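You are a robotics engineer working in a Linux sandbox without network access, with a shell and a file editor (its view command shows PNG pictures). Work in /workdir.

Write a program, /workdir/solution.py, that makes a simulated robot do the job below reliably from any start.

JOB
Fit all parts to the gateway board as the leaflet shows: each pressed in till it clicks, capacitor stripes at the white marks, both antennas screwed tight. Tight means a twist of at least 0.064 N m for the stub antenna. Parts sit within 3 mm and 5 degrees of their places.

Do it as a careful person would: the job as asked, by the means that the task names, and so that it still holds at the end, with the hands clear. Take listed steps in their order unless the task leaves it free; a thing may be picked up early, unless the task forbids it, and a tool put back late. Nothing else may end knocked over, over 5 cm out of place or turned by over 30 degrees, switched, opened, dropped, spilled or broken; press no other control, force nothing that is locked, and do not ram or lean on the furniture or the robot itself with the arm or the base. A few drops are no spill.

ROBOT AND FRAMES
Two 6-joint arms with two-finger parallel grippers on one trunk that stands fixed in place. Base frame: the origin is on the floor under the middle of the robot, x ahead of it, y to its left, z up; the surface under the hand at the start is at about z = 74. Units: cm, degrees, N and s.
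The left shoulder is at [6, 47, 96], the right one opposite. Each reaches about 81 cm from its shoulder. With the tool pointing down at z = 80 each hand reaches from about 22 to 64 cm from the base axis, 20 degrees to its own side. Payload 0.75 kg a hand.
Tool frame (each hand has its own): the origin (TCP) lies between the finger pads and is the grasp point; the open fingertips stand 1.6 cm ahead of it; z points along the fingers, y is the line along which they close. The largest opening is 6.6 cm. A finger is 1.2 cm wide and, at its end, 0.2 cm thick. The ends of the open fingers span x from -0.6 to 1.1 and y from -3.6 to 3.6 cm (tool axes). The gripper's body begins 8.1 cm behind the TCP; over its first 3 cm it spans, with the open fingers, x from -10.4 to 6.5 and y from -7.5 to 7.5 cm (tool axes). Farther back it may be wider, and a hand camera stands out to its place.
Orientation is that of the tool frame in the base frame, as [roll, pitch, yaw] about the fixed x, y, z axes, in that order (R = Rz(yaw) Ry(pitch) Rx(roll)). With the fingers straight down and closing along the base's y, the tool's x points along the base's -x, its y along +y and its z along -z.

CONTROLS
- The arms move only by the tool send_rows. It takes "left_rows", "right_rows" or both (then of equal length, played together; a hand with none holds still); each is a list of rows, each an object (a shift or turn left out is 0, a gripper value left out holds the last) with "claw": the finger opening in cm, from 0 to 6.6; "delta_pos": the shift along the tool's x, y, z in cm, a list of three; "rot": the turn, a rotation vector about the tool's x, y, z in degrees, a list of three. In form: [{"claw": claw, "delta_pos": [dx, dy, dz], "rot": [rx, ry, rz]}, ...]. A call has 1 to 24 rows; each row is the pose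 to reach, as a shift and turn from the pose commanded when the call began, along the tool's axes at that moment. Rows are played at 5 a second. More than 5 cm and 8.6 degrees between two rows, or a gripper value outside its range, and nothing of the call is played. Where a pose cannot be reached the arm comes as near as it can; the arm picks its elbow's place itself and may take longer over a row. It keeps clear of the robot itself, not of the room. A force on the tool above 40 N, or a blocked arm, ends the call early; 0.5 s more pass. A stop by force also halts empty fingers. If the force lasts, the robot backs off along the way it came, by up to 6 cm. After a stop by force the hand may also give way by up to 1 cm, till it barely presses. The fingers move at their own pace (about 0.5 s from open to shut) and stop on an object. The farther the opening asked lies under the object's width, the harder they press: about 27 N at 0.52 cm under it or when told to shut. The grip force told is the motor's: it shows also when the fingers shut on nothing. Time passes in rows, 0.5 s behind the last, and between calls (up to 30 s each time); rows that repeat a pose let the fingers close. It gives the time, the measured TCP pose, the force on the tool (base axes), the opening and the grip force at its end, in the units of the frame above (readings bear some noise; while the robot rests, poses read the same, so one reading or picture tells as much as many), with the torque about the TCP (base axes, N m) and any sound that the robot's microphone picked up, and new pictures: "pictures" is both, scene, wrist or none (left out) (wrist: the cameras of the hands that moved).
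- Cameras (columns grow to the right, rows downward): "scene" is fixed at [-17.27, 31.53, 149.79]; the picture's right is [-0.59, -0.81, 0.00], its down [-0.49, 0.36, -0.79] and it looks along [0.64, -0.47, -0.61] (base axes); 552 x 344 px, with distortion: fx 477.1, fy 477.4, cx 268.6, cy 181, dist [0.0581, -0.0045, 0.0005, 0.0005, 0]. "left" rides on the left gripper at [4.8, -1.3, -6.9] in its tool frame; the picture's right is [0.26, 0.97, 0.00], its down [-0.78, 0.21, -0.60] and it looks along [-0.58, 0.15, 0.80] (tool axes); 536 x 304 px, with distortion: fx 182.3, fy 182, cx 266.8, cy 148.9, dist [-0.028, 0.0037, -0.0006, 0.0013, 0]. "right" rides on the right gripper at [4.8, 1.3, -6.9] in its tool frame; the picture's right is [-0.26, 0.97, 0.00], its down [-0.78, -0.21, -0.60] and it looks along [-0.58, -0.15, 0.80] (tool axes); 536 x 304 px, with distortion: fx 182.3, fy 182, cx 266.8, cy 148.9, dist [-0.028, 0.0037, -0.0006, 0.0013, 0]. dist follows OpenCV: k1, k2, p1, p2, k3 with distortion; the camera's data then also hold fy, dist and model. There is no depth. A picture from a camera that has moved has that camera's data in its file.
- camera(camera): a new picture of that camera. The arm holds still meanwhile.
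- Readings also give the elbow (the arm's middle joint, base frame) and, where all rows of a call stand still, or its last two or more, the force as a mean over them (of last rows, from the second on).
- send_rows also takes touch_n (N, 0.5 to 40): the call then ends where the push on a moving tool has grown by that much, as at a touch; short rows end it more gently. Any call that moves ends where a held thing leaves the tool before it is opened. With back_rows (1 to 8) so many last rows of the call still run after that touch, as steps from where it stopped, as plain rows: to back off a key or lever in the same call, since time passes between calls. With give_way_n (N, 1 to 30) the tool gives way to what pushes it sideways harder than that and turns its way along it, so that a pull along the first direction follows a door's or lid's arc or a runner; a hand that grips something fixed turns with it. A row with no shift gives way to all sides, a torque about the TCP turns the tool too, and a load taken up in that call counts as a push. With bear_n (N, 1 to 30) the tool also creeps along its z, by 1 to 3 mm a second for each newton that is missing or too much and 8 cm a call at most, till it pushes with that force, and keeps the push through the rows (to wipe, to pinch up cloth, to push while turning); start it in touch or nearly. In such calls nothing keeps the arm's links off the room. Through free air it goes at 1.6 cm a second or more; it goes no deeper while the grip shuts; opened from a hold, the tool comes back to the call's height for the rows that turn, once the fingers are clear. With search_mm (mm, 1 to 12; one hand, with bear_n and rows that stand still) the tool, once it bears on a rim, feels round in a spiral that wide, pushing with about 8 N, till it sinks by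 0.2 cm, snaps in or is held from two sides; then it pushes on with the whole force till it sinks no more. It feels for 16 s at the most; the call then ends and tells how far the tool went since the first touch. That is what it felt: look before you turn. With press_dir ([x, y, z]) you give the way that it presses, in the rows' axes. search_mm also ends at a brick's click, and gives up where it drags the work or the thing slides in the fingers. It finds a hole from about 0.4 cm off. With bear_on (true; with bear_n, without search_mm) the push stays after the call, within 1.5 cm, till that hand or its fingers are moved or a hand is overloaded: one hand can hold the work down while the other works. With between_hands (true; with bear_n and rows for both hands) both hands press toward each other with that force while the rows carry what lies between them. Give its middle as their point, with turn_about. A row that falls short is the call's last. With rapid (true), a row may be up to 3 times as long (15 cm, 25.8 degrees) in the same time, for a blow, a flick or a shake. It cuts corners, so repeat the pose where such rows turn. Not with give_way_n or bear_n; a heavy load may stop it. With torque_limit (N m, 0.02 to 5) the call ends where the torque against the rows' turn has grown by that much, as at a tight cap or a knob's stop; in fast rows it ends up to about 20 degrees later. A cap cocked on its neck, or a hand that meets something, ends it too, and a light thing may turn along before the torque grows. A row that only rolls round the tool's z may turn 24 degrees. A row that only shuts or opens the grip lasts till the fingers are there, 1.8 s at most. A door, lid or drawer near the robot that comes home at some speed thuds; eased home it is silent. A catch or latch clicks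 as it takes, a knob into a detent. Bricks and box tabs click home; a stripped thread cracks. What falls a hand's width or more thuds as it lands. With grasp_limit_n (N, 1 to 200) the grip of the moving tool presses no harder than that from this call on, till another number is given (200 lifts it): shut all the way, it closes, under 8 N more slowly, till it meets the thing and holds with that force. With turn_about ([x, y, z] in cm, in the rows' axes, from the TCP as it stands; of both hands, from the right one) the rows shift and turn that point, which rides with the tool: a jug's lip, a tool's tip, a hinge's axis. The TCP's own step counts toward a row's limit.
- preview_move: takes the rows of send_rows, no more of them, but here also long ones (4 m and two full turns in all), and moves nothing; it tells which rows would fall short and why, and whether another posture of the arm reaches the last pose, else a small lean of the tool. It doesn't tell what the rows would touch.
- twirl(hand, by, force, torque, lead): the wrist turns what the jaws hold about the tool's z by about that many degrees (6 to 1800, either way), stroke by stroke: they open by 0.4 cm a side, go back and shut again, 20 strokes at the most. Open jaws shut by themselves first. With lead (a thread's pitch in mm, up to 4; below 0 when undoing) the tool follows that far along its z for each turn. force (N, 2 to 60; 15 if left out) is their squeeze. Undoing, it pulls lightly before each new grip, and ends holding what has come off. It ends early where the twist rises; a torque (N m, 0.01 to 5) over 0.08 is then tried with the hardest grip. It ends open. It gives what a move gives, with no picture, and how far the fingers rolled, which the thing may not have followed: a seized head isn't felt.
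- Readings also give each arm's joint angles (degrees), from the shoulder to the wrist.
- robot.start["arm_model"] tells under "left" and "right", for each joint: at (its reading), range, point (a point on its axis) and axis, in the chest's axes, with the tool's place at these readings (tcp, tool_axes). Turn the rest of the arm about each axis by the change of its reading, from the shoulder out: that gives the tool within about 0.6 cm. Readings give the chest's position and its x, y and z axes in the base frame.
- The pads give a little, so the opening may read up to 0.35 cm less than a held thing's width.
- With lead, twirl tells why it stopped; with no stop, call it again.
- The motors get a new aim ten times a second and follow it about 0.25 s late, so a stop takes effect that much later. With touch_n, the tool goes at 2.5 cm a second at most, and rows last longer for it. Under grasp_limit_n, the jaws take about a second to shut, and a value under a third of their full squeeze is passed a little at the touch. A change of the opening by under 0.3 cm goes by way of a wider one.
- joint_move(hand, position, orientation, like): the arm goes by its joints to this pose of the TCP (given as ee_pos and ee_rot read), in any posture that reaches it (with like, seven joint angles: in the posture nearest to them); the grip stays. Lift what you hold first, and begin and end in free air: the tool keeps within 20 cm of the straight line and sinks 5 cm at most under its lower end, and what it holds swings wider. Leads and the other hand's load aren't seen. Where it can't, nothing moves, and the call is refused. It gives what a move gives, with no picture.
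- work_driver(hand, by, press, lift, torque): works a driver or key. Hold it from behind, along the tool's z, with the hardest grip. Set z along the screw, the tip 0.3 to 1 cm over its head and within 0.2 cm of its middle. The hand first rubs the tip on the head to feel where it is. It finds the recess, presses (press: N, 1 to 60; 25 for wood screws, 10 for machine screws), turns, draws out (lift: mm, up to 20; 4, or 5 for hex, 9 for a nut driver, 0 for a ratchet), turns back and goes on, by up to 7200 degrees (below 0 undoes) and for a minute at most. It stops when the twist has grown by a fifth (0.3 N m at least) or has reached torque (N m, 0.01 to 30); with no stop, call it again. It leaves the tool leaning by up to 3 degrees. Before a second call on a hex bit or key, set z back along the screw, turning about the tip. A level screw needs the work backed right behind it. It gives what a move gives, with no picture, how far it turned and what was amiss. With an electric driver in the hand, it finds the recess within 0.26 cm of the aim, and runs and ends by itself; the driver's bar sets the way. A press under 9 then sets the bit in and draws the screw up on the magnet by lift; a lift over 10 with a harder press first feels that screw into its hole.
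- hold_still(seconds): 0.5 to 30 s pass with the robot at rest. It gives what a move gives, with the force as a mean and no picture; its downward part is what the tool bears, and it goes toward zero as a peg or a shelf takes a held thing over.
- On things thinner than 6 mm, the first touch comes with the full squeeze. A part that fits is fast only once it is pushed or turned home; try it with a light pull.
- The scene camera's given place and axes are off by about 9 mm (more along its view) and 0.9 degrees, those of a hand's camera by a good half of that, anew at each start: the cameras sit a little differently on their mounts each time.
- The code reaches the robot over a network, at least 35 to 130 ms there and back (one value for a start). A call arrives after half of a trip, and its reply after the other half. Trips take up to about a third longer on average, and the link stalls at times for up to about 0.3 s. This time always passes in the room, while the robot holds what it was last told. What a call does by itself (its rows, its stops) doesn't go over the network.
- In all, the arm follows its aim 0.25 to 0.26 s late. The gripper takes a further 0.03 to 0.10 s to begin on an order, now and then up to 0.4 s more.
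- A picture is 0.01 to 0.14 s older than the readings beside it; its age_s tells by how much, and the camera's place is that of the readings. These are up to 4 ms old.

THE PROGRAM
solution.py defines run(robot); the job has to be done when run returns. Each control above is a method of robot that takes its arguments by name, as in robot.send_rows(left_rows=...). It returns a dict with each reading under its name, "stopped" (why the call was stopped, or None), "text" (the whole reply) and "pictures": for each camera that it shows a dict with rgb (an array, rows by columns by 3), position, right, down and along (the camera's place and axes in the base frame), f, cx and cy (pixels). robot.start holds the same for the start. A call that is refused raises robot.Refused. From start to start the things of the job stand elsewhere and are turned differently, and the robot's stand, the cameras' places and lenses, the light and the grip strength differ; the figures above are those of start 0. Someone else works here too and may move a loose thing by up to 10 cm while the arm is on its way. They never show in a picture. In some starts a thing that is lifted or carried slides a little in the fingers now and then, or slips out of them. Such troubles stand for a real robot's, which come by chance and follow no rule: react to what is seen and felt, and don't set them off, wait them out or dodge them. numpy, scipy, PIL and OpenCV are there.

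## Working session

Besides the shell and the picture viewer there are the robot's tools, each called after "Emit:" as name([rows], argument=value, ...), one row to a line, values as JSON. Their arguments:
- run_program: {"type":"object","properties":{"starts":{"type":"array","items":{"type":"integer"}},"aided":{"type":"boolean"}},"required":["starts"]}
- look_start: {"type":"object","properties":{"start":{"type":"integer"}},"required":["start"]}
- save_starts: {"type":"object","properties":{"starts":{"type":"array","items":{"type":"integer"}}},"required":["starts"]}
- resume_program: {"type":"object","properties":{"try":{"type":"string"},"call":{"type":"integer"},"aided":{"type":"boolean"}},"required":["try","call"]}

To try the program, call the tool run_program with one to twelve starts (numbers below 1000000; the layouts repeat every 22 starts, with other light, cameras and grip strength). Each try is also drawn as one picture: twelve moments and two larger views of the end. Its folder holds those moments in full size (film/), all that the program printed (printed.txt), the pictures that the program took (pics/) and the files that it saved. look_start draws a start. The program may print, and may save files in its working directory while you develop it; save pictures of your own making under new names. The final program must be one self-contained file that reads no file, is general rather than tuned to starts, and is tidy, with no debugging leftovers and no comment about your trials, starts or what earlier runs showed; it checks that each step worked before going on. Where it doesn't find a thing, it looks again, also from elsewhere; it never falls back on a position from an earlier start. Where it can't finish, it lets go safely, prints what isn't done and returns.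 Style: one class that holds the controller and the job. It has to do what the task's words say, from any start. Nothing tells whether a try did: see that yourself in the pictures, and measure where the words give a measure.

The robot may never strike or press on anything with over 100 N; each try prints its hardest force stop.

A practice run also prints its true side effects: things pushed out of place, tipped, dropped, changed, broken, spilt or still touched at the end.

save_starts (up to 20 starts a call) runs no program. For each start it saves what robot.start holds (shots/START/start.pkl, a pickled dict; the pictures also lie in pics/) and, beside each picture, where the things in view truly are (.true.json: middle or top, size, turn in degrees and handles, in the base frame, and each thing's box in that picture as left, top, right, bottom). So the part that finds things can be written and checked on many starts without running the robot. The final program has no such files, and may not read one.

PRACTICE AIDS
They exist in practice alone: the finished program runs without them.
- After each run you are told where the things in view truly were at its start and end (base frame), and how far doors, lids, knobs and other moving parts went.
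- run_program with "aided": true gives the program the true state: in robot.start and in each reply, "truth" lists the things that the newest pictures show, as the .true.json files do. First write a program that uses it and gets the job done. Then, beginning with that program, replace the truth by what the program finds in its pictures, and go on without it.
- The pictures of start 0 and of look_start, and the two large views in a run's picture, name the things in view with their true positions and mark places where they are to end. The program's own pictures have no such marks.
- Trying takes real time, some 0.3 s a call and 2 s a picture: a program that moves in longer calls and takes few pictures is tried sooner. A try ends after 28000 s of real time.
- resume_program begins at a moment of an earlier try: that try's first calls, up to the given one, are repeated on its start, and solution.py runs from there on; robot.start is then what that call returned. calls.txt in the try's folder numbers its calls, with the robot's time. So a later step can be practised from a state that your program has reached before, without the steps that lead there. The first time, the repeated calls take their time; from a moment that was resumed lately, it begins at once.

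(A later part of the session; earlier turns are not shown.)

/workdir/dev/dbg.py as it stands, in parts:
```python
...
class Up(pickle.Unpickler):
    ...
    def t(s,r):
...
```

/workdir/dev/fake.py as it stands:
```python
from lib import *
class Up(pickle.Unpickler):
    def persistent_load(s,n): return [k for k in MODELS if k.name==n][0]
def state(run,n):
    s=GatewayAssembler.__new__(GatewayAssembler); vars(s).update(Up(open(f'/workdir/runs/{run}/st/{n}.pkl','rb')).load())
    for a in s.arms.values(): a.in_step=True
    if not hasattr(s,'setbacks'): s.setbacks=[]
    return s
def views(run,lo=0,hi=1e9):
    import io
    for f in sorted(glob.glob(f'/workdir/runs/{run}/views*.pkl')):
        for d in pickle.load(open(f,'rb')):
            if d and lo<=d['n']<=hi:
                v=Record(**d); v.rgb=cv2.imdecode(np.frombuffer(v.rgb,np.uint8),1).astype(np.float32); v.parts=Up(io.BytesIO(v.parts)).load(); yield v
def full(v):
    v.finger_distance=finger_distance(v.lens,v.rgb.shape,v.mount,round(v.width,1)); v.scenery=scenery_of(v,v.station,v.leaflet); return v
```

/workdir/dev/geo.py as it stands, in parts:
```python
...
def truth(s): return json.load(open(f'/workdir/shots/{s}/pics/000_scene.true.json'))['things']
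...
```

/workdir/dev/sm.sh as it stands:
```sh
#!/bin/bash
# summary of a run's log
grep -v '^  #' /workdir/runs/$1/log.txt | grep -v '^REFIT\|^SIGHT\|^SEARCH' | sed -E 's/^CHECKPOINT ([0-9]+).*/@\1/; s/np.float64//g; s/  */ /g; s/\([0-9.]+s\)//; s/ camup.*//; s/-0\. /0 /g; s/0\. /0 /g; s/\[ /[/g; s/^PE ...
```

```bash
cd /workdir; dev/sm.sh 021_start5 150 | grep -v "^FEEL_IN.*True" | grep -v "^@[0-9]* see" | sed -E 's/ up\[[^]]*\]//; s/ tip\[.*//' | cut -c1-120 | head -120; echo; dev/sm.sh 021_start12 150 | grep -v "^FEEL_IN.*True" | grep -v "^@[0-9]* see" | sed -E 's/ up\[[^]]*\]//; s/ tip\[.*//'| cut -c1-120 | head -110
```

```text
see medium can [69.8 -26.3 74.4] m1.19; long can [68.3 -11.3 74.4] up[0 0.01 1. ] m1.17; orange radio card [30.4 -74.8 7
@48 PLAN small can [51.2 -79.5 74.9] m1.42 ex -> right SH2 more0 slant 1>0 w2.70+1.4
PRESS_HOME small can False off [-0.02 -0.08 -0.02 -0.42 -1.65 0 ] 
PRESS_HOME small can False off [0.01 -0.06 0.02 0.18 -1. -0.23] 
TROUBLE the right arm was stopped: stopped in row 2 (right hand): the force on the tool passed its limit at 40 N (the re
@105 PLAN small can [33.9 -30.7 74.5] m1.42 ex -> right SH2 more0 slant 0>0 w2.70+1.4
PRESS_HOME small can True off [0.03 -0.04 -0.12 -0.56 -1.36 -0.11] 
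@131 PLAN long can [68.2 -11.5 74.6] m1.26 ex -> right SH3 more0 slant 50>50 w2.50+1.4
PRESS_HOME long can False off [0.09 0.31 0.03 3.93 0.34 -4.75] 
PRESS_HOME long can True off [-0.01 0.06 -0.23 1.8 1.65 -1.57] 
see 
see 
see 
see red fuse [26. -62.5 74.1] m0.36 
@274 PLAN medium can [69.8 -26.3 74.5] m1.36 ex -> right SH1 more0 slant 30>30 w2.90+1.4
PRESS_HOME medium can True off [0.04 -0.01 -0.07 -0.27 0.06 -0.63] 
@295 PLAN heat sink [30 -21. 74.9] m1.04 ex -> right U1 more0 slant 0>0 w2.60+1.4
PRESS_HOME heat sink True off [0.01 0.07 0.03 0.27 0.29 0.12] 
see antenna [48.6 -69.9 77.3] m0.64 
@326 PLAN heat sink [66.6 -83.5 74.9] m1.05 ex -> right U2 more0 slant 40>40 w2.60+1.4
PRESS_HOME heat sink True off [-0.03 -0.01 0.21 -0.13 0.75 -0.39] 
see blue fuse [42.7 -28.3 74.2] m0.66 
@365 PLAN blue fuse [42.7 -28.2 74.5] m0.97 ex lean NONE 
PLAN_SNATCH blue fuse [42.7 -28.2 74.5] m0.97 ex lean right cost 4.0 slant 2 y[-1. 0 -0.03] w1.9 o2.7 
@383 PLAN blue fuse [35.7 -30.2 74.2] m1.39 ex -> right None more1 slant 7>7 w1.85+1.4
@400 PLAN blue fuse [35.3 -30.3 74.1] m1.41 ex -> right F2 more0 slant 57>30 w1.85+1.4
see blue fuse [35.2 -30.2 74.2] m0.83 
TROUBLE the blue fuse has been moved
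@404 PLAN blue fuse [35.2 -30.2 74.2] m1.43 ex -> right F2 more0 slant 37>50 w1.85+1.4
see 
TROUBLE the blue fuse has been moved
see blue fuse [35.3 -30.2 74.2] m0.66 
@410 PLAN_SNATCH blue fuse [35.3 -30.3 74.2] m1.48 ex right cost 5.6 slant 2 y[-1. 0 0.02] w1.9 o2.7 
@425 PLAN_SNATCH blue fuse [35.6 -30.7 74.1] m0.77 ex right cost 5.7 slant 2 y[-1. 0 -0.] w1.9 o2.7 
@441 PLAN_SNATCH blue fuse [34.7 -31.3 74.2] m1.42 ex right cost 5.3 slant 4 y[1. 0 0.06] w1.9 o2.7 
@460 PLAN_SNATCH blue fuse [35.7 -30.7 74.2] m1.41 ex right cost 5.6 slant 2 y[-1. 0 -0.] w1.9 o2.7 
@475 PLAN_SNATCH blue fuse [35.7 -30.7 74.1] m1.20 ex right cost 5.7 slant 2 y[-1. 0 -0.02] w1.9 o2.7 
@489 PLAN_SNATCH blue fuse [35.7 -30.7 74.1] m0.80 ex right cost 5.7 slant 2 y[-1. 0 0.01] w1.9 o2.7 
@505 PLAN_SNATCH blue fuse [35.7 -30.8 74.1] m0.76 ex right cost 5.7 slant 2 y[-1. 0 -0.01] w1.9 o2.7 
@520 PLAN_SNATCH blue fuse [35.7 -30.6 74.2] m1.15 ex right cost 5.6 slant 2 y[-1. 0 -0.03] w1.9 o2.7 
@535 PLAN_SNATCH blue fuse [35.6 -30.7 74.2] m0.81 ex right cost 5.6 slant 2 y[-1. 0 0.01] w1.9 o2.7 
@552 PLAN_SNATCH blue fuse [35.7 -30.7 74.1] m0.80 ex right cost 5.7 slant 2 y[-1. 0 -0.] w1.9 o2.7 
@566 PLAN_SNATCH blue fuse [35.5 -30.7 74.1] m0.78 ex right cost 5.8 slant 2 y[-1. 0 -0.01] w1.9 o2.7 
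@581 PLAN_SNATCH blue fuse [35.8 -30.7 74.1] m0.75 ex right cost 5.7 slant 2 y[-1. 0 0.] w1.9 o2.7 
@595 PLAN_SNATCH blue fuse [35.7 -30.6 74.1] m0.80 ex right cost 5.7 slant 2 y[-1. 0 0.03] w1.9 o2.7 
@609 PLAN_SNATCH blue fuse [35.6 -30.7 74.1] m0.85 ex right cost 5.8 slant 2 y[-1. 0 0.03] w1.9 o2.7 
@624 PLAN_SNATCH blue fuse [35.3 -30.6 74.2] m1.38 ex right cost 5.3 slant 3 y[1. 0 -0.07] w1.9 o2.7 
@639 PLAN_SNATCH blue fuse [35.9 -30.7 74.1] m1.52 ex right cost 5.8 slant 3 y[-1. 0 -0.04] w1.9 o2.7 
@655 PLAN_SNATCH blue fuse [35.7 -30.6 74.2] m1.09 ex right cost 5.6 slant 2 y[-1. 0 0.] w1.9 o2.7 
@670 PLAN_SNATCH blue fuse [35.7 -30.6 74.2] m1.22 ex right cost 5.6 slant 3 y[-1. 0 -0.02] w1.9 o2.7 
@683 PLAN_SNATCH blue fuse [35.7 -30.6 74.1] m0.82 ex right cost 5.7 slant 2 y[-1. 0 -0.] w1.9 o2.7 
@698 PLAN 3-way plug [70 -36.3 75.1] m1.31 ex -> right J1 more0 slant 30>30 w2.26+1.4
PRESS_HOME 3-way plug True off [-0.06 0 -0.01 -0.13 0.27 -0.68] 
@729 PLAN 5-way plug [59. -68.2 75.7] m1.25 ex -> right J3 more0 slant 0>0 w3.78+1.4
PRESS_HOME 5-way plug True off [-0.17 0 -0.12 -0.2 1.39 0.08] 
@755 PLAN 4-way plug [37.9 -14.1 75.2] m1.42 ex -> right J2 more0 slant 0>0 w3.02+1.4
PRESS_HOME 4-way plug True off [0.09 -0.04 -0.17 -0.09 -0.11 -0.1 ] 
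@774 PLAN relay [50.9 -1.3 76.1] m1.12 ex -> right K1 more0 slant 20>20 w2.40+1.4
PRESS_HOME relay True off [0.09 0 0.03 -0.04 -0.35 0.45] 
@802 PLAN relay [54.8 14.2 75.7] m1.06 ex -> left None more1 slant 10>10 w2.40+1.4
@814 PLAN relay [41.4 -82.8 75.5] m1.03 ex -> right K2 more0 slant 0>0 w2.40+1.4
PRESS_HOME relay True off [-0.02 -0.05 -0.03 0.44 0.73 -0.04] 
@854 PLAN relay [31. 2.2 75.6] m1.07 ex -> right K3 more0 slant 0>0 w2.40+1.4
PRESS_HOME relay True off [-0.02 0.02 0.05 0.26 1.62 0.31] 
@878 PLAN capacitor [65.2 -63.5 75. ] m1.04 ex -> right None more3 slant 19>21 w2.18+0.5
@892 PLAN capacitor [56. -58.6 76.1] m0.99 ex lean -> right C1 more0 slant 4>15 w2.18+1.4
TROUBLE the capacitor's stripe cannot be made out
@912 PLAN capacitor [29.4 -28.3 74.9] m1.09 ex -> right None more2 slant 45>45 w2.18+1.4
@926 PLAN capacitor [36.2 -24.9 74.9] m0.86 ex -> right C1 more0 slant 45>45 w2.17+1.4
TROUBLE the capacitor is not gripped as it should be
@955 PLAN capacitor [31.2 -36.6 75.7] m0.61 ex -> right None more1 slant 45>45 w2.17+1.4
@977 PLAN capacitor [28.6 -34.9 75. ] m0.94 ex -> right None more1 slant 6>0 w2.18+1.4
TROUBLE the capacitor is not gripped as it should be
@995 PLAN capacitor [28.5 -34.9 75. ] m1.04 ex -> right C1 more0 slant 48>45 w2.18+0.9
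TROUBLE the capacitor is not gripped as it should be
@1013 PLAN capacitor [36.2 -24.9 75. ] m1.14 ex -> right C1 more0 slant 47>45 w2.18+1.4
TROUBLE the capacitor does not sit in the hand as planned
@1037 PLAN capacitor [31.8 -24.9 75. ] m1.05 ex -> right C1 more0 slant 45>45 w2.18+1.4
FEEL_IN capacitor False off [0.53 -1.29 0.51 -0.09 -0.51 -3.07] depth 0.60 
FEEL_IN capacitor False off [0.57 -1.23 0.52 -0.64 0.19 -3.16] depth 0.60 
FEEL_IN capacitor False off [0.81 -1.26 0.51 -0.68 -0.18 -2.29] depth 0.60 
TROUBLE the capacitor does not go into C1
@1236 PLAN capacitor [32.3 -25.5 75.1] m1.06 ex -> right C1 more0 slant 46>45 w2.15+1.4
TROUBLE the capacitor's stripe cannot be made out
@1279 PLAN capacitor [31. 18.5 75.2] m1.05 ex -> left None more1 slant 3>0 w2.18+1.4
@1296 PLAN capacitor [31.3 2.6 75.2] m0.89 ex -> right C1 more0 slant 45>45 w2.18+1.4
TROUBLE the right hand cannot reach its goal
@1312 PLAN capacitor [31.3 2.7 75.2] m1.05 ex -> right C1 more0 slant 45>45 w2.18+1.4
TROUBLE the capacitor is not gripped as it should be
see capacitor [28.5 -35. 75. ] m0.87 
@1348 PLAN_SNATCH capacitor [28.5 -35. 75. ] m1.03 ex right cost 0.1 slant 4 y[0.97 -0.24 0 ] w2.2 o3.0 
TROUBLE the capacitor is not gripped as it should be
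@1363 real 3859.046565771103 cpu 219.078903874 mem 395

see orange radio card [55.5 -45.4 75.1] m0.97; long can [54.3 15.2 75. ] up[0 0 1.] m0.79; 5-way plug [34.7 -28.3 75.2] 
@49 PLAN small can [62.6 -29.4 74.5] m1.49 ex -> right SH2 more0 slant 11>10 w2.70+1.4
PRESS_HOME small can True off [0.03 0.01 -0.05 -0.11 0.07 0.27] 
@71 PLAN medium can [47. 19.6 75.1] m1.06 ex -> left None more1 slant 0>0 w3.70+1.4
@91 PLAN medium can [24.9 -6.6 74.7] m1.21 ex -> right SH1 more0 slant 30>30 w3.70+1.4
PRESS_HOME medium can True off [0.07 -0.01 0.1 -0.26 0.48 0.5 ] 
@121 PLAN long can [54.3 15.2 75.1] m1.10 ex -> left None more1 slant 10>10 w4.90+1.4
@137 PLAN long can [24.9 -6.6 74.7] m1.21 ex -> right SH3 more0 slant 10>10 w4.90+1.4
PRESS_HOME long can True off [0.05 -0.06 -0.04 0.23 -0.65 0.28] 
@164 PLAN heat sink [28.4 -21.3 75. ] m0.96 ex -> right U1 more0 slant 10>10 w2.60+1.4
PRESS_HOME heat sink True off [0.01 -0.01 0.08 -0.13 0.84 -0.18] 
@186 PLAN heat sink [32.3 7.6 74.9] m1.05 ex -> right U2 more0 slant 10>10 w2.46+1.4
PRESS_HOME heat sink True off [-0.02 0.06 0.21 0.36 -0.77 0.59] 
@212 PLAN blue fuse [38.6 8.8 74.3] m1.05 ex -> left None more1 slant 7>7 w1.85+1.4
@228 PLAN blue fuse [24.4 3.9 74.3] m1.29 ex -> right F2 more0 slant 47>40 w1.85+1.4
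PRESS_HOME blue fuse True off [-0.04 0.08 0.19 0.22 0.42 -0.72] 
@257 PLAN red fuse [46.7 -32. 74.7] m1.34 ex NONE 
PLAN_SNATCH red fuse [46.7 -32. 74.7] m1.34 ex right cost 8.5 slant 2 y[0 0.05 -1. ] w1.2 o2.7 
TROUBLE the right arm was stopped: stopped in row 1 (right hand): the force on the tool passed its limit at 48 N (the re
@276 PLAN red fuse [29.2 -34.4 74.2] m1.28 ex -> right F1 more0 slant 37>50 w1.85+1.4
PRESS_HOME red fuse True off [0.04 0.12 0.13 -0.53 0.21 -0.21] 
@306 PLAN 3-way plug [35.1 -16.9 75.2] m1.40 ex -> right J1 more0 slant 10>10 w1.35+1.4
PRESS_HOME 3-way plug False off [-0.15 -0.03 0.26 0.96 0.52 -0.64] 
PRESS_HOME 3-way plug False off [-0.07 -0.05 0.09 1.83 -1.58 -0.78] 
PRESS_HOME 3-way plug False off [-0.04 0.19 0.48 -0.07 -0.82 -0.41] 
TROUBLE the 3-way plug does not go into J1
@384 PLAN 5-way plug [34.7 -28.3 75.3] m1.36 ex -> right J3 more0 slant 1>0 w3.78+1.4
PRESS_HOME 5-way plug False off [-0.58 -0.74 -0.83 -1.15 0.33 0.08] 
PRESS_HOME 5-way plug False off [-0.6 -0.83 -1.01 -2.23 1.22 0.13] 
PRESS_HOME 5-way plug False off [-0.69 -0.83 -1.1 -2.43 1.74 -0.04] 
TROUBLE the 5-way plug does not go into J3
@436 PLAN 5-way plug [32.8 -31.4 74.6] m1.14 ex -> right None more2 slant 0>0 w3.78+1.4
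@451 PLAN 4-way plug [58.9 23.2 75.8] m1.10 ex -> left J2 more0 slant 20>20 w3.02+1.4
PRESS_HOME 4-way plug False off [-1.1 0.11 -1.47 1.82 0.03 -2.19] 
PRESS_HOME 4-way plug False off [-0.94 0.74 -1.4 0.7 1.35 -0.77] 
PRESS_HOME 4-way plug False off [-0.87 0.58 -1.38 1.48 2.15 -0.57] 
TROUBLE the 4-way plug does not go into J2
@502 PLAN 5-way plug [49.3 4.5 77.4] m0.77 ex lean -> left None more1 slant 51>40 w3.78+1.4
TROUBLE the 5-way plug is not gripped as it should be
@511 PLAN 5-way plug [56.2 5.7 79.2] m0.73 ex lean NONE 
PLAN_SNATCH 5-way plug [56.2 5.7 79.2] m0.73 ex lean left cost 1.8 slant 21 y[0.06 -0.97 -0.24] w3.8 o5.1 
TROUBLE the 5-way plug is not gripped as it should be
@524 PLAN 4-way plug [57.6 2.8 78.6] m0.62 ex lean NONE 
PLAN_SNATCH 4-way plug [57.6 2.8 78.6] m0.62 ex lean right cost 0.5 slant 49 y[-0.98 -0.11 0.16] w1.4 o2.8 
see orange radio card [59.5 0.4 75.7] m0.69; 5-way plug [56.9 6. 76.8] up[-0.76 -0.43 -0.48] m0.81 lean; 5-way plug [52.
TROUBLE the 4-way plug has been moved
@530 PLAN 5-way plug [58.9 5.3 75.7] m1.11 ex lean NONE 
PLAN_SNATCH 5-way plug [58.9 5.3 75.7] m1.11 ex lean left cost 1.8 slant 33 y[0.01 0.98 0.18] w3.8 o4.9 
TROUBLE the 5-way plug is not gripped as it should be
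@546 PLAN 5-way plug [54.8 5.8 76.6] m0.85 ex lean -> left None more2 slant 32>10 w3.78+1.4
TROUBLE the 5-way plug is not gripped as it should be
@570 PLAN 5-way plug [56.6 5.5 76.7] m0.65 ex lean -> left None more1 slant 35>50 w1.35+1.4
TROUBLE the 5-way plug is not gripped as it should be
@589 PLAN 5-way plug [61.1 -12. 75. ] m1.10 ex lean NONE 
PLAN_SNATCH 5-way plug [61.1 -12. 75. ] m1.10 ex lean right cost 9.1 slant 27 y[0.16 -0.04 0.99] w1.6 o3.6 
TROUBLE the 5-way plug is not gripped as it should be
@604 PLAN 5-way plug [60.9 -16.2 76.3] m0.73 ex lean NONE 
PLAN_SNATCH 5-way plug [60.9 -16.2 76.3] m0.73 ex lean right cost 5.9 slant 40 y[-0.8 0.49 0.34] w1.4 o4.5 
TROUBLE the 5-way plug is not gripped as it should be
@622 PLAN 5-way plug [60.1 -10.6 77. ] m0.73 ex lean NONE 
PLAN_SNATCH 5-way plug [60.1 -10.6 77. ] m0.73 ex lean right cost 1.7 slant 45 y[0.25 -0.97 -0.02] w3.8 o4.8 
@642 TROUBLE no hand can look there
@642 TROUBLE no hand can look there
@642 TROUBLE no hand can look there
@645 PLAN 5-way plug [59.3 -14. 77.4] m0.95 ex lean NONE 
PLAN_SNATCH 5-way plug [59.3 -14. 77.4] m0.95 ex lean right cost 0.6 slant 25 y[0.97 0.22 -0.06] w1.4 o3.0 
TROUBLE the 5-way plug is not gripped as it should be
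@659 PLAN 4-way plug [58.3 -0.6 81. ] m0.74 ex lean -> left None more1 slant 44>50 w1.35+1.4
TROUBLE the 4-way plug is not gripped as it should be
@673 PLAN 5-way plug [58.6 7.3 76.5] m1.04 ex lean NONE 
PLAN_SNATCH 5-way plug [58.6 7.3 76.5] m1.04 ex lean left cost 6.7 slant 22 y[-0.09 -0.32 0.94] w1.6 o4.5 
TROUBLE the 5-way plug is not gripped as it should be
@688 PLAN 5-way plug [50.8 6.7 77.2] m0.98 ex lean -> left J3 more0 slant 22>50 w3.78+1.4
TROUBLE the 5-way plug is not gripped as it should be
@701 PLAN 5-way plug [48.7 7.7 75.7] m0.98 ex -> left None more2 slant 10>10 w3.78+0.5
see 
TROUBLE the 5-way plug has been moved
@703 PLAN 5-way plug [64.5 1.5 74.7] m0.78 ex NONE 
PLAN_SNATCH 5-way plug [64.5 1.5 74.7] m0.78 ex NONE 
@708 TROUBLE no hand can look there
@708 PLAN 5-way plug [53. 5.7 76.5] m0.77 ex -> left None more1 slant 20>20 w1.35+1.4
TROUBLE the 5-way plug is not gripped as it should be
@726 PLAN 5-way plug [60.8 5.1 75.3] m0.97 ex NONE 
PLAN_SNATCH 5-way plug [60.8 5.1 75.3] m0.97 ex NONE 
@726 PLAN 5-way plug [58.3 5. 76.2] m1.01 ex lean NONE 
PLAN_SNATCH 5-way plug [58.3 5. 76.2] m1.01 ex lean left cost 7.0 slant 51 y[0.21 0.21 0.95] w1.6 o4.1 
TROUBLE the 5-way plug is not gripped as it should be
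@739 PLAN 5-way plug [59.2 -2.3 76.9] m0.96 ex lean NONE 
PLAN_SNATCH 5-way plug [59.2 -2.3 76.9] m0.96 ex lean right cost 6.4 slant 47 y[0.09 0.5 -0.86] w1.6 o4.9 
TROUBLE the 5-way plug is not gripped as it should be
@755 PLAN 5-way plug [61.3 1. 76. ] m0.92 ex lean NONE 
PLAN_SNATCH 5-way plug [61.3 1. 76. ] m0.92 ex lean left cost 9.4 slant 43 y[-0.29 -0.51 0.81] w1.6 o5.1 
TROUBLE the 5-way plug is not gripped as it should be
@775 PLAN 5-way plug [63.8 -15.6 74.7] m0.94 ex NONE 
PLAN_SNATCH 5-way plug [63.8 -15.6 74.7] m0.94 ex right cost 11.1 slant 23 y[0.1 -0.99 -0.12] w3.8 o4.9 
TROUBLE the 5-way plug is not gripped as it should be
@787 PLAN 5-way plug [60.7 -22. 77.3] m0.91 ex lean NONE 
PLAN_SNATCH 5-way plug [60.7 -22. 77.3] m0.91 ex lean right cost 3.2 slant 2 y[-0.04 -0.16 0.99] w1.6 o3.9 
TROUBLE the right hand lost its part
@801 PLAN 5-way plug [58.4 -20.4 78.3] m0.71 ex lean -> right None more2 slant 27>0 w3.78+1.4
TROUBLE the 5-way plug is not gripped as it should be
@822 PLAN 5-way plug [61.6 -10.8 76.3] m1.05 ex lean NONE 
PLAN_SNATCH 5-way plug [61.6 -10.8 76.3] m1.05 ex lean right cost 9.9 slant 28 y[0.3 -0.62 -0.72] w1.6 o5.3 
TROUBLE the 5-way plug is not gripped as it should be
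@837 PLAN 5-way plug [59.5 -10.2 75.9] m0.83 ex NONE 
PLAN_SNATCH 5-way plug [59.5 -10.2 75.9] m0.83 ex right cost 5.9 slant 27 y[-0.93 0.1 0.34] w1.4 o3.3 
TROUBLE the 5-way plug is not gripped as it should be
@850 PLAN 5-way plug [59.3 -7.3 77.3] m0.54 ex lean -> right None more1 slant 38>40 w1.35+1.4
TROUBLE the 5-way plug is not gripped as it should be
@867 PLAN 5-way plug [60.8 -10.4 78.1] m0.94 ex lean NONE 
```

```bash
cd /workdir/dev; cat lib.py | head -40; python - <<'E'
from fake import *
for v in views('021_start0',1034,1045):
    print(v.n,v.tag,[ (t['name'],t.get('middle')) for t in v.truth if 'relay' in t['name'] or 'board' in t['name']][:6], len(v.truth))
print(v.truth[0]); print([t['name'] for t in v.truth])
E
cat ../src/b_model.py | sed -n 1,140p
```

```text
import os,glob; os.environ['OPENBLAS_NUM_THREADS']='1'
exec(''.join(open(f).read() for f in sorted(glob.glob('/workdir/src/[a-y]_*.py'))))
import pickle,json,time
from scipy.optimize import least_squares
np.set_printoptions(precision=3,suppress=True,linewidth=170)
def show(ims,cols,name='a'):
    H=max(i.shape[0] for i in ims);W=max(i.shape[1] for i in ims)
    ims=[cv2.copyMakeBorder(np.ascontiguousarray(i),0,H-i.shape[0],0,W-i.shape[1],0) for i in ims]
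    while len(ims)%cols: ims.append(ims[0]*0)
    cv2.imwrite(f'/workdir/v/{name}.png',np.vstack([np.hstack(ims[i:i+cols]) for i in range(0,len(ims),cols)])[...,::-1])
def big(rgb,s): return cv2.resize(np.clip(rgb,0,255).astype(np.uint8),None,fx=s,fy=s,interpolation=cv2.INTER_CUBIC)
def dots(im,uv,s,c=(255,0,0),r=1,o=(0,0)):
    for u in np.reshape(uv,(-1,2)): cv2.circle(im,tuple((((u-o+.5)*s-.5)*16).round().astype(int).tolist()),int(r*16),c,-1,cv2.LINE_AA,4)
def wire(im,lens,T,body,s,c=(255,0,0),o=(0,0),vis=True):
    eye=inverse(T)[:3,3]; f=body.planes[:,:3]@eye+body.planes[:,3]>0
    for (a,b),sd in zip(body.lines,body.sides):
        if vis and not f[sd].any(): continue
        if f[sd].all() and body.planes[sd[0],:3]@body.planes[sd[1],:3]>.9: continue
        P=apply(T,np.linspace(a,b,12)); P=P[(P[:,2]>.5)&(np.abs(P[:,:2]).max(1)<2.5*P[:,2])]
        if len(P)>1: cv2.polylines(im,[(((project(lens,P)-o+.5)*s-.5)*16).round().astype(np.int32)],False,c,1,cv2.LINE_AA,4)
def load(run,pick=None):
    L=pickle.load(open(f'/workdir/runs/{run}/log.pkl','rb')); V=[]; masks={}
    if 'views' not in L: L['views']=[d for f in sorted(glob.glob(f'/workdir/runs/{run}/views*.pkl')) for d in pickle.load(open(f,'rb'))]
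    for d in (L['views'] if pick is None else [L['views'][i] for i in pick]):
        a=L['arms'][d['hand']]; v=Record(**d)
        if isinstance(v.rgb,bytes): v.rgb=cv2.imdecode(np.frombuffer(v.rgb,np.uint8),1)
        v.rgb=v.rgb.astype(np.float32)
        v.tool=(a['base'] if 'base' in a else pose(a['shift']))@forward(v.hand,v.q+a['offsets']); v.camera=v.tool@a['mount']; k=(v.hand,round(v.width,1))
        if k not in masks: masks[k]=finger_distance(v.lens,v.rgb.shape,a['mount'],k[1])
        v.finger_distance=masks[k]; V.append(v)
    return L,V
def orthos(V,z,x0,x1,y0,y1,res,frame=np.eye(4)):
    X,Y=np.meshgrid(np.arange(x1,x0,-1/res),np.arange(y1,y0,-1/res),indexing='ij'); P=apply(frame,np.stack([X,Y,X*0+z],-1)); best=X*0; out=np.zeros(X.shape+(3,))
    for v in V:
        l=apply(inverse(v.camera),P); uv=project(v.lens,l); d=P-v.camera[:3,3]; w=np.abs(d[...,2])/np.linalg.norm(d,axis=-1)**3*in_picture(v.rgb,uv,1)*(l[...,2]>1)*(sample(v.finger_distance,uv)>1)
        m=w>best; out[m]=sample(v.rgb,uv)[m]; best[m]=w[m]
    return out.clip(0,255).astype(np.uint8)
def revive(L):
    s=GatewayAssembler.__new__(GatewayAssembler); s.station=L['station']; s.leaflet=L.get('leaflet',s.station@pose([22,0,-2.8])); s.arms={h:Record(**{"masks":{},"held":None,"mat_colours":[],**a}) for h,a in L["arms"].items()}; s.parts=[]; s.calibration=L['calibration']; s.rng=np.random.default_rng(0); return s
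def recal(run,verbose=False,dz=0):
1035 travel/go_over/pick/advance [('plug-in relay', None), ('plug-in relay', None), ('plug-in relay', None)] 16
1044 lift/pick/advance/attempt [('plug-in relay', None), ('plug-in relay', None), ('plug-in relay', None)] 16
1045 travel/go_over/insert/advance [('plug-in relay', None), ('plug-in relay', None), ('plug-in relay', None)] 16
{'name': 'medium shield can', 'centre': [57.7, -19.0, 77.3], 'size': [3.7, 2.9, 1.2], 'yaw': -90.0, 'tilt': 2, 'foot_top_z': [76.6, 77.9]}
['medium shield can', 'small shield can', 'long shield can', 'heat sink', 'heat sink', 'blade fuse', 'blade fuse', 'three-way terminal plug', 'four-way terminal plug', 'five-way terminal plug', 'plug-in relay', 'plug-in relay', 'plug-in relay', 'capacitor', 'capacitor', 'radio card']
# ---------------------------------------------------------------- convex solids

def solid(vertices, material=None):
    """A convex body: its corners, face planes and edges with the two faces that meet there."""
    vertices = np.asarray(vertices, float)
    hull = ConvexHull(vertices)
    same = np.abs(hull.equations[:, None] - hull.equations).max(2) < 1e-6
    first, face = np.unique(same.argmax(1), return_inverse=True)
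    edges = [(*np.delete(corners, k), face[i], face[j])
             for i, corners in enumerate(hull.simplices)
             for k, j in enumerate(hull.neighbors[i]) if face[i] < face[j]]
    edges = np.array(edges)
    return Record(vertices=vertices[hull.vertices], planes=hull.equations[first], lines=vertices[edges[:, :2]],
                  sides=edges[:, 2:], triangles=vertices[hull.simplices], material=material)


def block(x, y, z, material=None):
    """A box; a single number stands for a length centred on zero."""
    x, y, z = ((-s / 2, s / 2) if np.isscalar(s) else s for s in (x, y, z))
    return solid([(a, b, c) for a in x for b in y for c in z], material)


def rod(diameter, z, material=None, at=(0, 0), sides=20):
    """An upright cylinder, or a cone if two diameters are given."""
    a = np.arange(sides) * 2 * np.pi / sides
    return solid([(at[0] + d / 2 * np.cos(t), at[1] + d / 2 * np.sin(t), h)
                  for d, h in zip(np.broadcast_to(diameter, 2), z) for t in a], material)


def entry(body, origin, rays):
    """After how many ray lengths each ray enters the body; infinite where it misses."""
    slope = rays @ body.planes[:, :3].T
    height = body.planes[:, :3] @ origin + body.planes[:, 3]
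    reach = -height / np.where(np.abs(slope) < 1e-9, 1e-9, slope)
    inward = slope < -1e-9
    enter = np.where(inward, reach, 0).max(-1)
    return np.where(enter < np.where(inward, np.inf, reach).min(-1), enter, np.inf)


def nearest_entry(bodies, origin, rays):
    """As entry, for the first of several bodies, each given with its pose."""
    nearest = np.full(rays.shape[:-1], np.inf)
    for body, place in bodies:
        back = inverse(place)
        nearest = np.minimum(nearest, entry(body, apply(back, origin), rays @ back[:3, :3].T))
    return nearest


def outline(body, eye):
    """Which of the body's edges form its outline as seen from this point."""
    facing = body.planes[:, :3] @ eye + body.planes[:, 3] > 0
    return facing[body.sides[:, 0]] != facing[body.sides[:, 1]]


# ---------------------------------------------------------------- the robot

UPPER_ARM, FOREARM, HAND_LENGTH = 30.587, 30.0, 19.975
SHOULDER = {"left": np.array([6.0, 47.0, 96.0]), "right": np.array([6.0, -47.0, 96.0])}
TOOL_AXES = np.array([[0, 0, 1.0], [0, 1, 0], [-1, 0, 0]])
JOINT_LOW = np.array([-170, -165, 14, -168, -98, -168])
JOINT_HIGH = np.array([170, -8, 155, 168, 120, 168])
JOINT_ZERO = np.array([0, 78.78, 11.2, 0, 0, 0])
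JOINT_SIGN = {"left": np.array([-1, 1, 1, -1, 1, -1]), "right": np.ones(6)}
MIRROR = np.diag([1.0, -1.0, 1.0])
CAMERA_AXES = turn([-25.68, -33.365, 100.8])
MOUNT = {"right": pose([4.8, 1.27, -6.95], CAMERA_AXES),
         "left": pose([4.8, -1.27, -6.95], MIRROR @ CAMERA_AXES @ np.diag([-1.0, 1, 1]))}
JOINT_STIFFNESS = np.array([200, 230, 200, 100, 110, 30])  # N m per radian
JOINT_LEVERS = np.array([1, 1, 1, 0.3, 0.4, 0.2])  # roughly, cm at the tool per degree
OPEN = 6.6
PARKED = np.array([0.0, -100.0, 115.0, 0.0, 75.0, 0.0])
TUCKING = np.array([0, 1, 1, 0, 0, 0])
TABLE_HEIGHT = 74.0
# How uncertain an arm is at the start: joint offsets, shift and turn of its base and of its camera.
CALIBRATION_SPREAD = (0.1, 0.4, 0.4, 3.0, 2.0, 3.0, 0.5, 0.5, 0.3, 0.35, 0.35, 0.8) + (0.55,) * 3 + (0.45,) * 3
# How far each joint trails its command: constant, by the weight it bears, by its direction of travel.
LAG_PRIOR = np.array([[0, 0, -0.2], [-0.1, 1.35, -0.7], [-0.2, 0.8, -0.4], [0, 0.3, -0.12], [0, 0.15, -0.1], [0, 0, -0.3]])

# The finger on the tool's +y side, with y counted from its gripping face.
FINGER_EDGES = np.array([[[0.85, 0.236, 1.48], [1.499, 1.634, -1.76]],
                         [[-2.411, 0.632, -4.75], [-0.253, 0.033, 1.17]],
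                         [[0.055, 0.0, 1.52], [0.686, 0.01, 1.55]]])
FINGER_SHAPE = (
    [(-0.1, 0, 1.55), (0.8, 0, 1.58), (0.84, 0.2, 1.58), (-0.1, 0.2, 1.55)]
    + [(x, y, -3.5) for x in (-1.96, 1.85) for y in (0.5, 2.39)],
    [(x, y, z) for x, z in ((1.85, -3.5), (2.7, -4.7), (2.95, -5.5), (2.7, -6.3), (1.8, -8.1), (-2.2, -8.1),
                            (-2.96, -6.3), (-1.96, -3.5)) for y in (0.15 - z / 10, 2.6)])
FINGERS = [(solid(np.array(shape) * [1, side, 1]), side) for side in (1, -1) for shape in FINGER_SHAPE]
BRACKET = solid([(x, y, z) for x, z in ((-2, -11.5), (-6.3, -11.5), (-10.4, -9.6), (-11.3, -12), (-2, -14))
                 for y in (-2.3, 2.3)])
RAIL = block(4.4, 15.0, (-11.5, -8.1))
PLINTH = block((-20, 18.5), 160, (0, 85))
# Where in the tool's frame the hand camera has a free sight, between the open fingers.
SIGHT = {"right": unit(np.array([-0.42, -0.11, 1])), "left": unit(np.array([-0.42, 0.11, 1]))}
# Tool orientations to choose from: a lean in any direction, and any spin about the tool's own axis.
ATTITUDES = np.array([about(EZ, heading) @ about(EY, lean) @ about(EZ, spin - heading) @ DOWN
                      for lean in (0, 12, 24, 36, 48) for heading in range(0, 360 if lean else 1, 30)
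                      for spin in range(0, 360, 30)])


def skin(body, spacing):
    """Points spread over a body's surface, its corners among them."""
    points = [body.vertices, along_lines(body.lines, spacing / 2)[0]]
    for a, b, c in body.triangles:
        n = int(2 * max(np.linalg.norm(b - a), np.linalg.norm(c - a)) / spacing) + 1
        s, t = np.mgrid[0:n + 1, 0:n + 1].reshape(2, -1) / n
        points.append((a + np.outer(s, b - a) + np.outer(t, c - a))[s + t <= 1])
    points = np.concatenate(points)
    first = np.unique(np.floor(points / spacing), axis=0, return_index=True)[1]
    return points[np.union1d(first, np.arange(len(body.vertices)))]


def finger_skin():
    fine = skin(FINGERS[0][0], 0.35)
    coarse = np.r_[skin(FINGERS[0][0], 0.8), skin(FINGERS[1][0], 1.3)]
    return np.r_[fine[fine[:, 2] > 0], coarse[coarse[:, 2] <= 0]]


FINGER_SKIN = finger_skin()
BODY_SKIN = np.r_[skin(BRACKET, 1.8), skin(RAIL, 1.8)]
CAMERA_SKIN = skin(block(1.8, 1.8, (-1.9, 0)), 1.0)


def hand_skin(mount, width):
    """Points on the hand in the tool's frame, and the room that each should keep beyond the fingertips' own."""
    finger = FINGER_SKIN + width / 2 * EY
    points = np.r_[finger, finger @ MIRROR, BODY_SKIN, apply(mount, CAMERA_SKIN)]
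    return points, np.clip(0.07 * (0.5 - points[:, 2]), 0, 0.6)


def placed(body, place):
    """A body at a pose, as an obstacle: its face planes and its bounding box."""
    normals, corners = body.planes[:, :3] @ place[:3, :3].T, apply(place, body.vertices)
    return Record(normals=normals.astype(np.float32), low=corners.min(0), high=corners.max(0),
                  heights=(body.planes[:, 3] - normals @ place[:3, 3]).astype(np.float32), body=body, place=place)


def clearance(tools, points, margins, obstacles, limit=2.0):
    """For each tool pose, the least distance (up to the limit) of the points from the table and the obstacles."""
    tools = tools.astype(np.float32)
```

```bash
cd /workdir/dev; cat > t70.py <<'E'
from fake import *
import sys
# changes in the truth over a run: t70.py RUN index,...
idx=[int(x) for x in sys.argv[2].split(',')]; last=None
names=None
for v in views(sys.argv[1],*[int(x) for x in sys.argv[3:5]]):
    T=v.truth or []
    row=[(t['name'].split()[0][:5],t['centre'],round(t['yaw']),t.get('tilt',0)) for t in T if any(k in t['name'] for k in KEYS)] if False else None
    want=[t for t in T if t['name'] in [ ['medium shield can','small shield can','long shield can','three-way terminal plug','four-way terminal plug','five-way terminal plug','plug-in relay','capacitor','blade fuse','heat sink','radio card'][i] for i in idx]]
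    row={ (t['name'],j):(t['centre'],round(t['yaw']),t.get('tilt',0)) for j,t in enumerate(want) for j in [sum(u['name']==t['name'] for u in want[:j])]}
    last=last or {}
    ch={k:x for k,x in row.items() if last.get(k)!=x}
    if ch: print(v.n,v.tag.split('/')[1],' '.join(f"{k[0][:5]}{k[1]} {x[0]} {x[1]} t{x[2]}" for k,x in ch.items()))
    last.update(row)
E
python t70.py 021_start0 1 | tail -40; python t70.py 021_start12 1 | tail -30
```

```text
4 look_from small0 [39.7, -47.1, 74.6] 29 t0
54 pick small0 [39.7, -47.2, 77.5] 29 t1
56 go_over small0 [58.5, -24.1, 79.0] -180 t1
57 insert small0 [58.8, -24.4, 77.9] -180 t2
65 let_go small0 [58.8, -24.2, 77.2] -180 t0
394 insert small0 [58.6, -24.2, 77.4] -179 t5
395 insert small0 [58.5, -24.2, 77.4] -179 t3
407 insert small0 [58.6, -24.2, 77.5] -179 t5
408 insert small0 [58.3, -24.2, 77.4] -180 t4
434 insert small0 [58.7, -24.2, 77.5] -180 t5
438 go_over small0 [58.4, -24.2, 77.3] -180 t2
553 insert small0 [58.0, -24.2, 77.3] -179 t2
600 insert small0 [57.8, -24.2, 77.3] -179 t2
735 let_go small0 [57.7, -24.2, 77.3] -180 t2
775 let_go small0 [58.1, -24.2, 77.3] 180 t2
1010 insert small0 [57.8, -24.2, 77.3] 180 t2
1024 insert small0 [57.7, -24.2, 77.3] -180 t2
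1060 insert small0 [57.5, -24.2, 77.3] -180 t2
1247 insert small0 [57.5, -24.2, 77.3] -179 t2
1369 insert small0 [57.5, -24.2, 77.3] -180 t2
1383 insert small0 [57.5, -24.2, 77.3] -179 t2
1439 insert small0 [57.6, -24.2, 77.3] -180 t2
1507 insert small0 [57.7, -24.2, 77.3] -180 t2
1537 insert small0 [57.5, -24.2, 77.3] -180 t2
1549 insert small0 [57.4, -24.2, 77.3] -180 t2
473 insert small0 [57.3, -5.6, 79.2] 15 t10
484 insert small0 [57.2, -5.6, 79.4] 15 t12
511 let_go small0 [57.7, -5.4, 77.7] 15 t0
533 go_over small0 [57.8, -5.4, 77.7] 14 t0
546 let_go small0 [56.6, -5.1, 77.7] 14 t0
548 go_over small0 [56.7, -5.2, 77.7] 14 t0
559 let_go small0 [58.0, -6.7, 77.7] 10 t0
583 let_go small0 [58.0, -7.7, 77.7] 7 t0
591 go_over small0 [58.1, -7.6, 77.7] 7 t0
604 let_go small0 [59.7, -7.5, 77.7] 3 t0
622 let_go small0 [59.8, -5.5, 77.7] 6 t0
636 pick small0 [59.8, -5.2, 77.7] -10 t0
655 let_go small0 [60.2, -5.1, 77.7] -7 t0
688 let_go small0 [60.3, -6.4, 77.7] -8 t0
701 let_go small0 [60.5, -6.7, 77.7] -8 t0
723 let_go small0 [60.6, -7.0, 77.7] -8 t0
739 let_go small0 [60.6, -8.9, 77.7] -9 t0
755 let_go small0 [61.4, -9.0, 77.7] -9 t0
768 let_go small0 [61.4, -8.8, 77.7] -9 t0
787 let_go small0 [60.5, -9.5, 77.7] -11 t0
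798 pick small0 [60.3, -9.2, 79.0] -11 t4
806 go_over small0 [59.8, -8.4, 77.7] -13 t0
816 let_go small0 [59.8, -8.3, 77.7] -13 t0
837 let_go small0 [59.7, -8.0, 77.7] -13 t0
850 let_go small0 [60.3, -7.7, 77.7] -11 t0
863 let_go small0 [60.7, -7.8, 77.7] -12 t0
880 let_go small0 [61.2, -7.8, 77.7] -12 t0
895 let_go small0 [61.4, -8.9, 77.7] -12 t0
916 let_go small0 [61.3, -9.1, 77.7] -12 t0
933 let_go small0 [61.2, -11.4, 77.7] -12 t0
```

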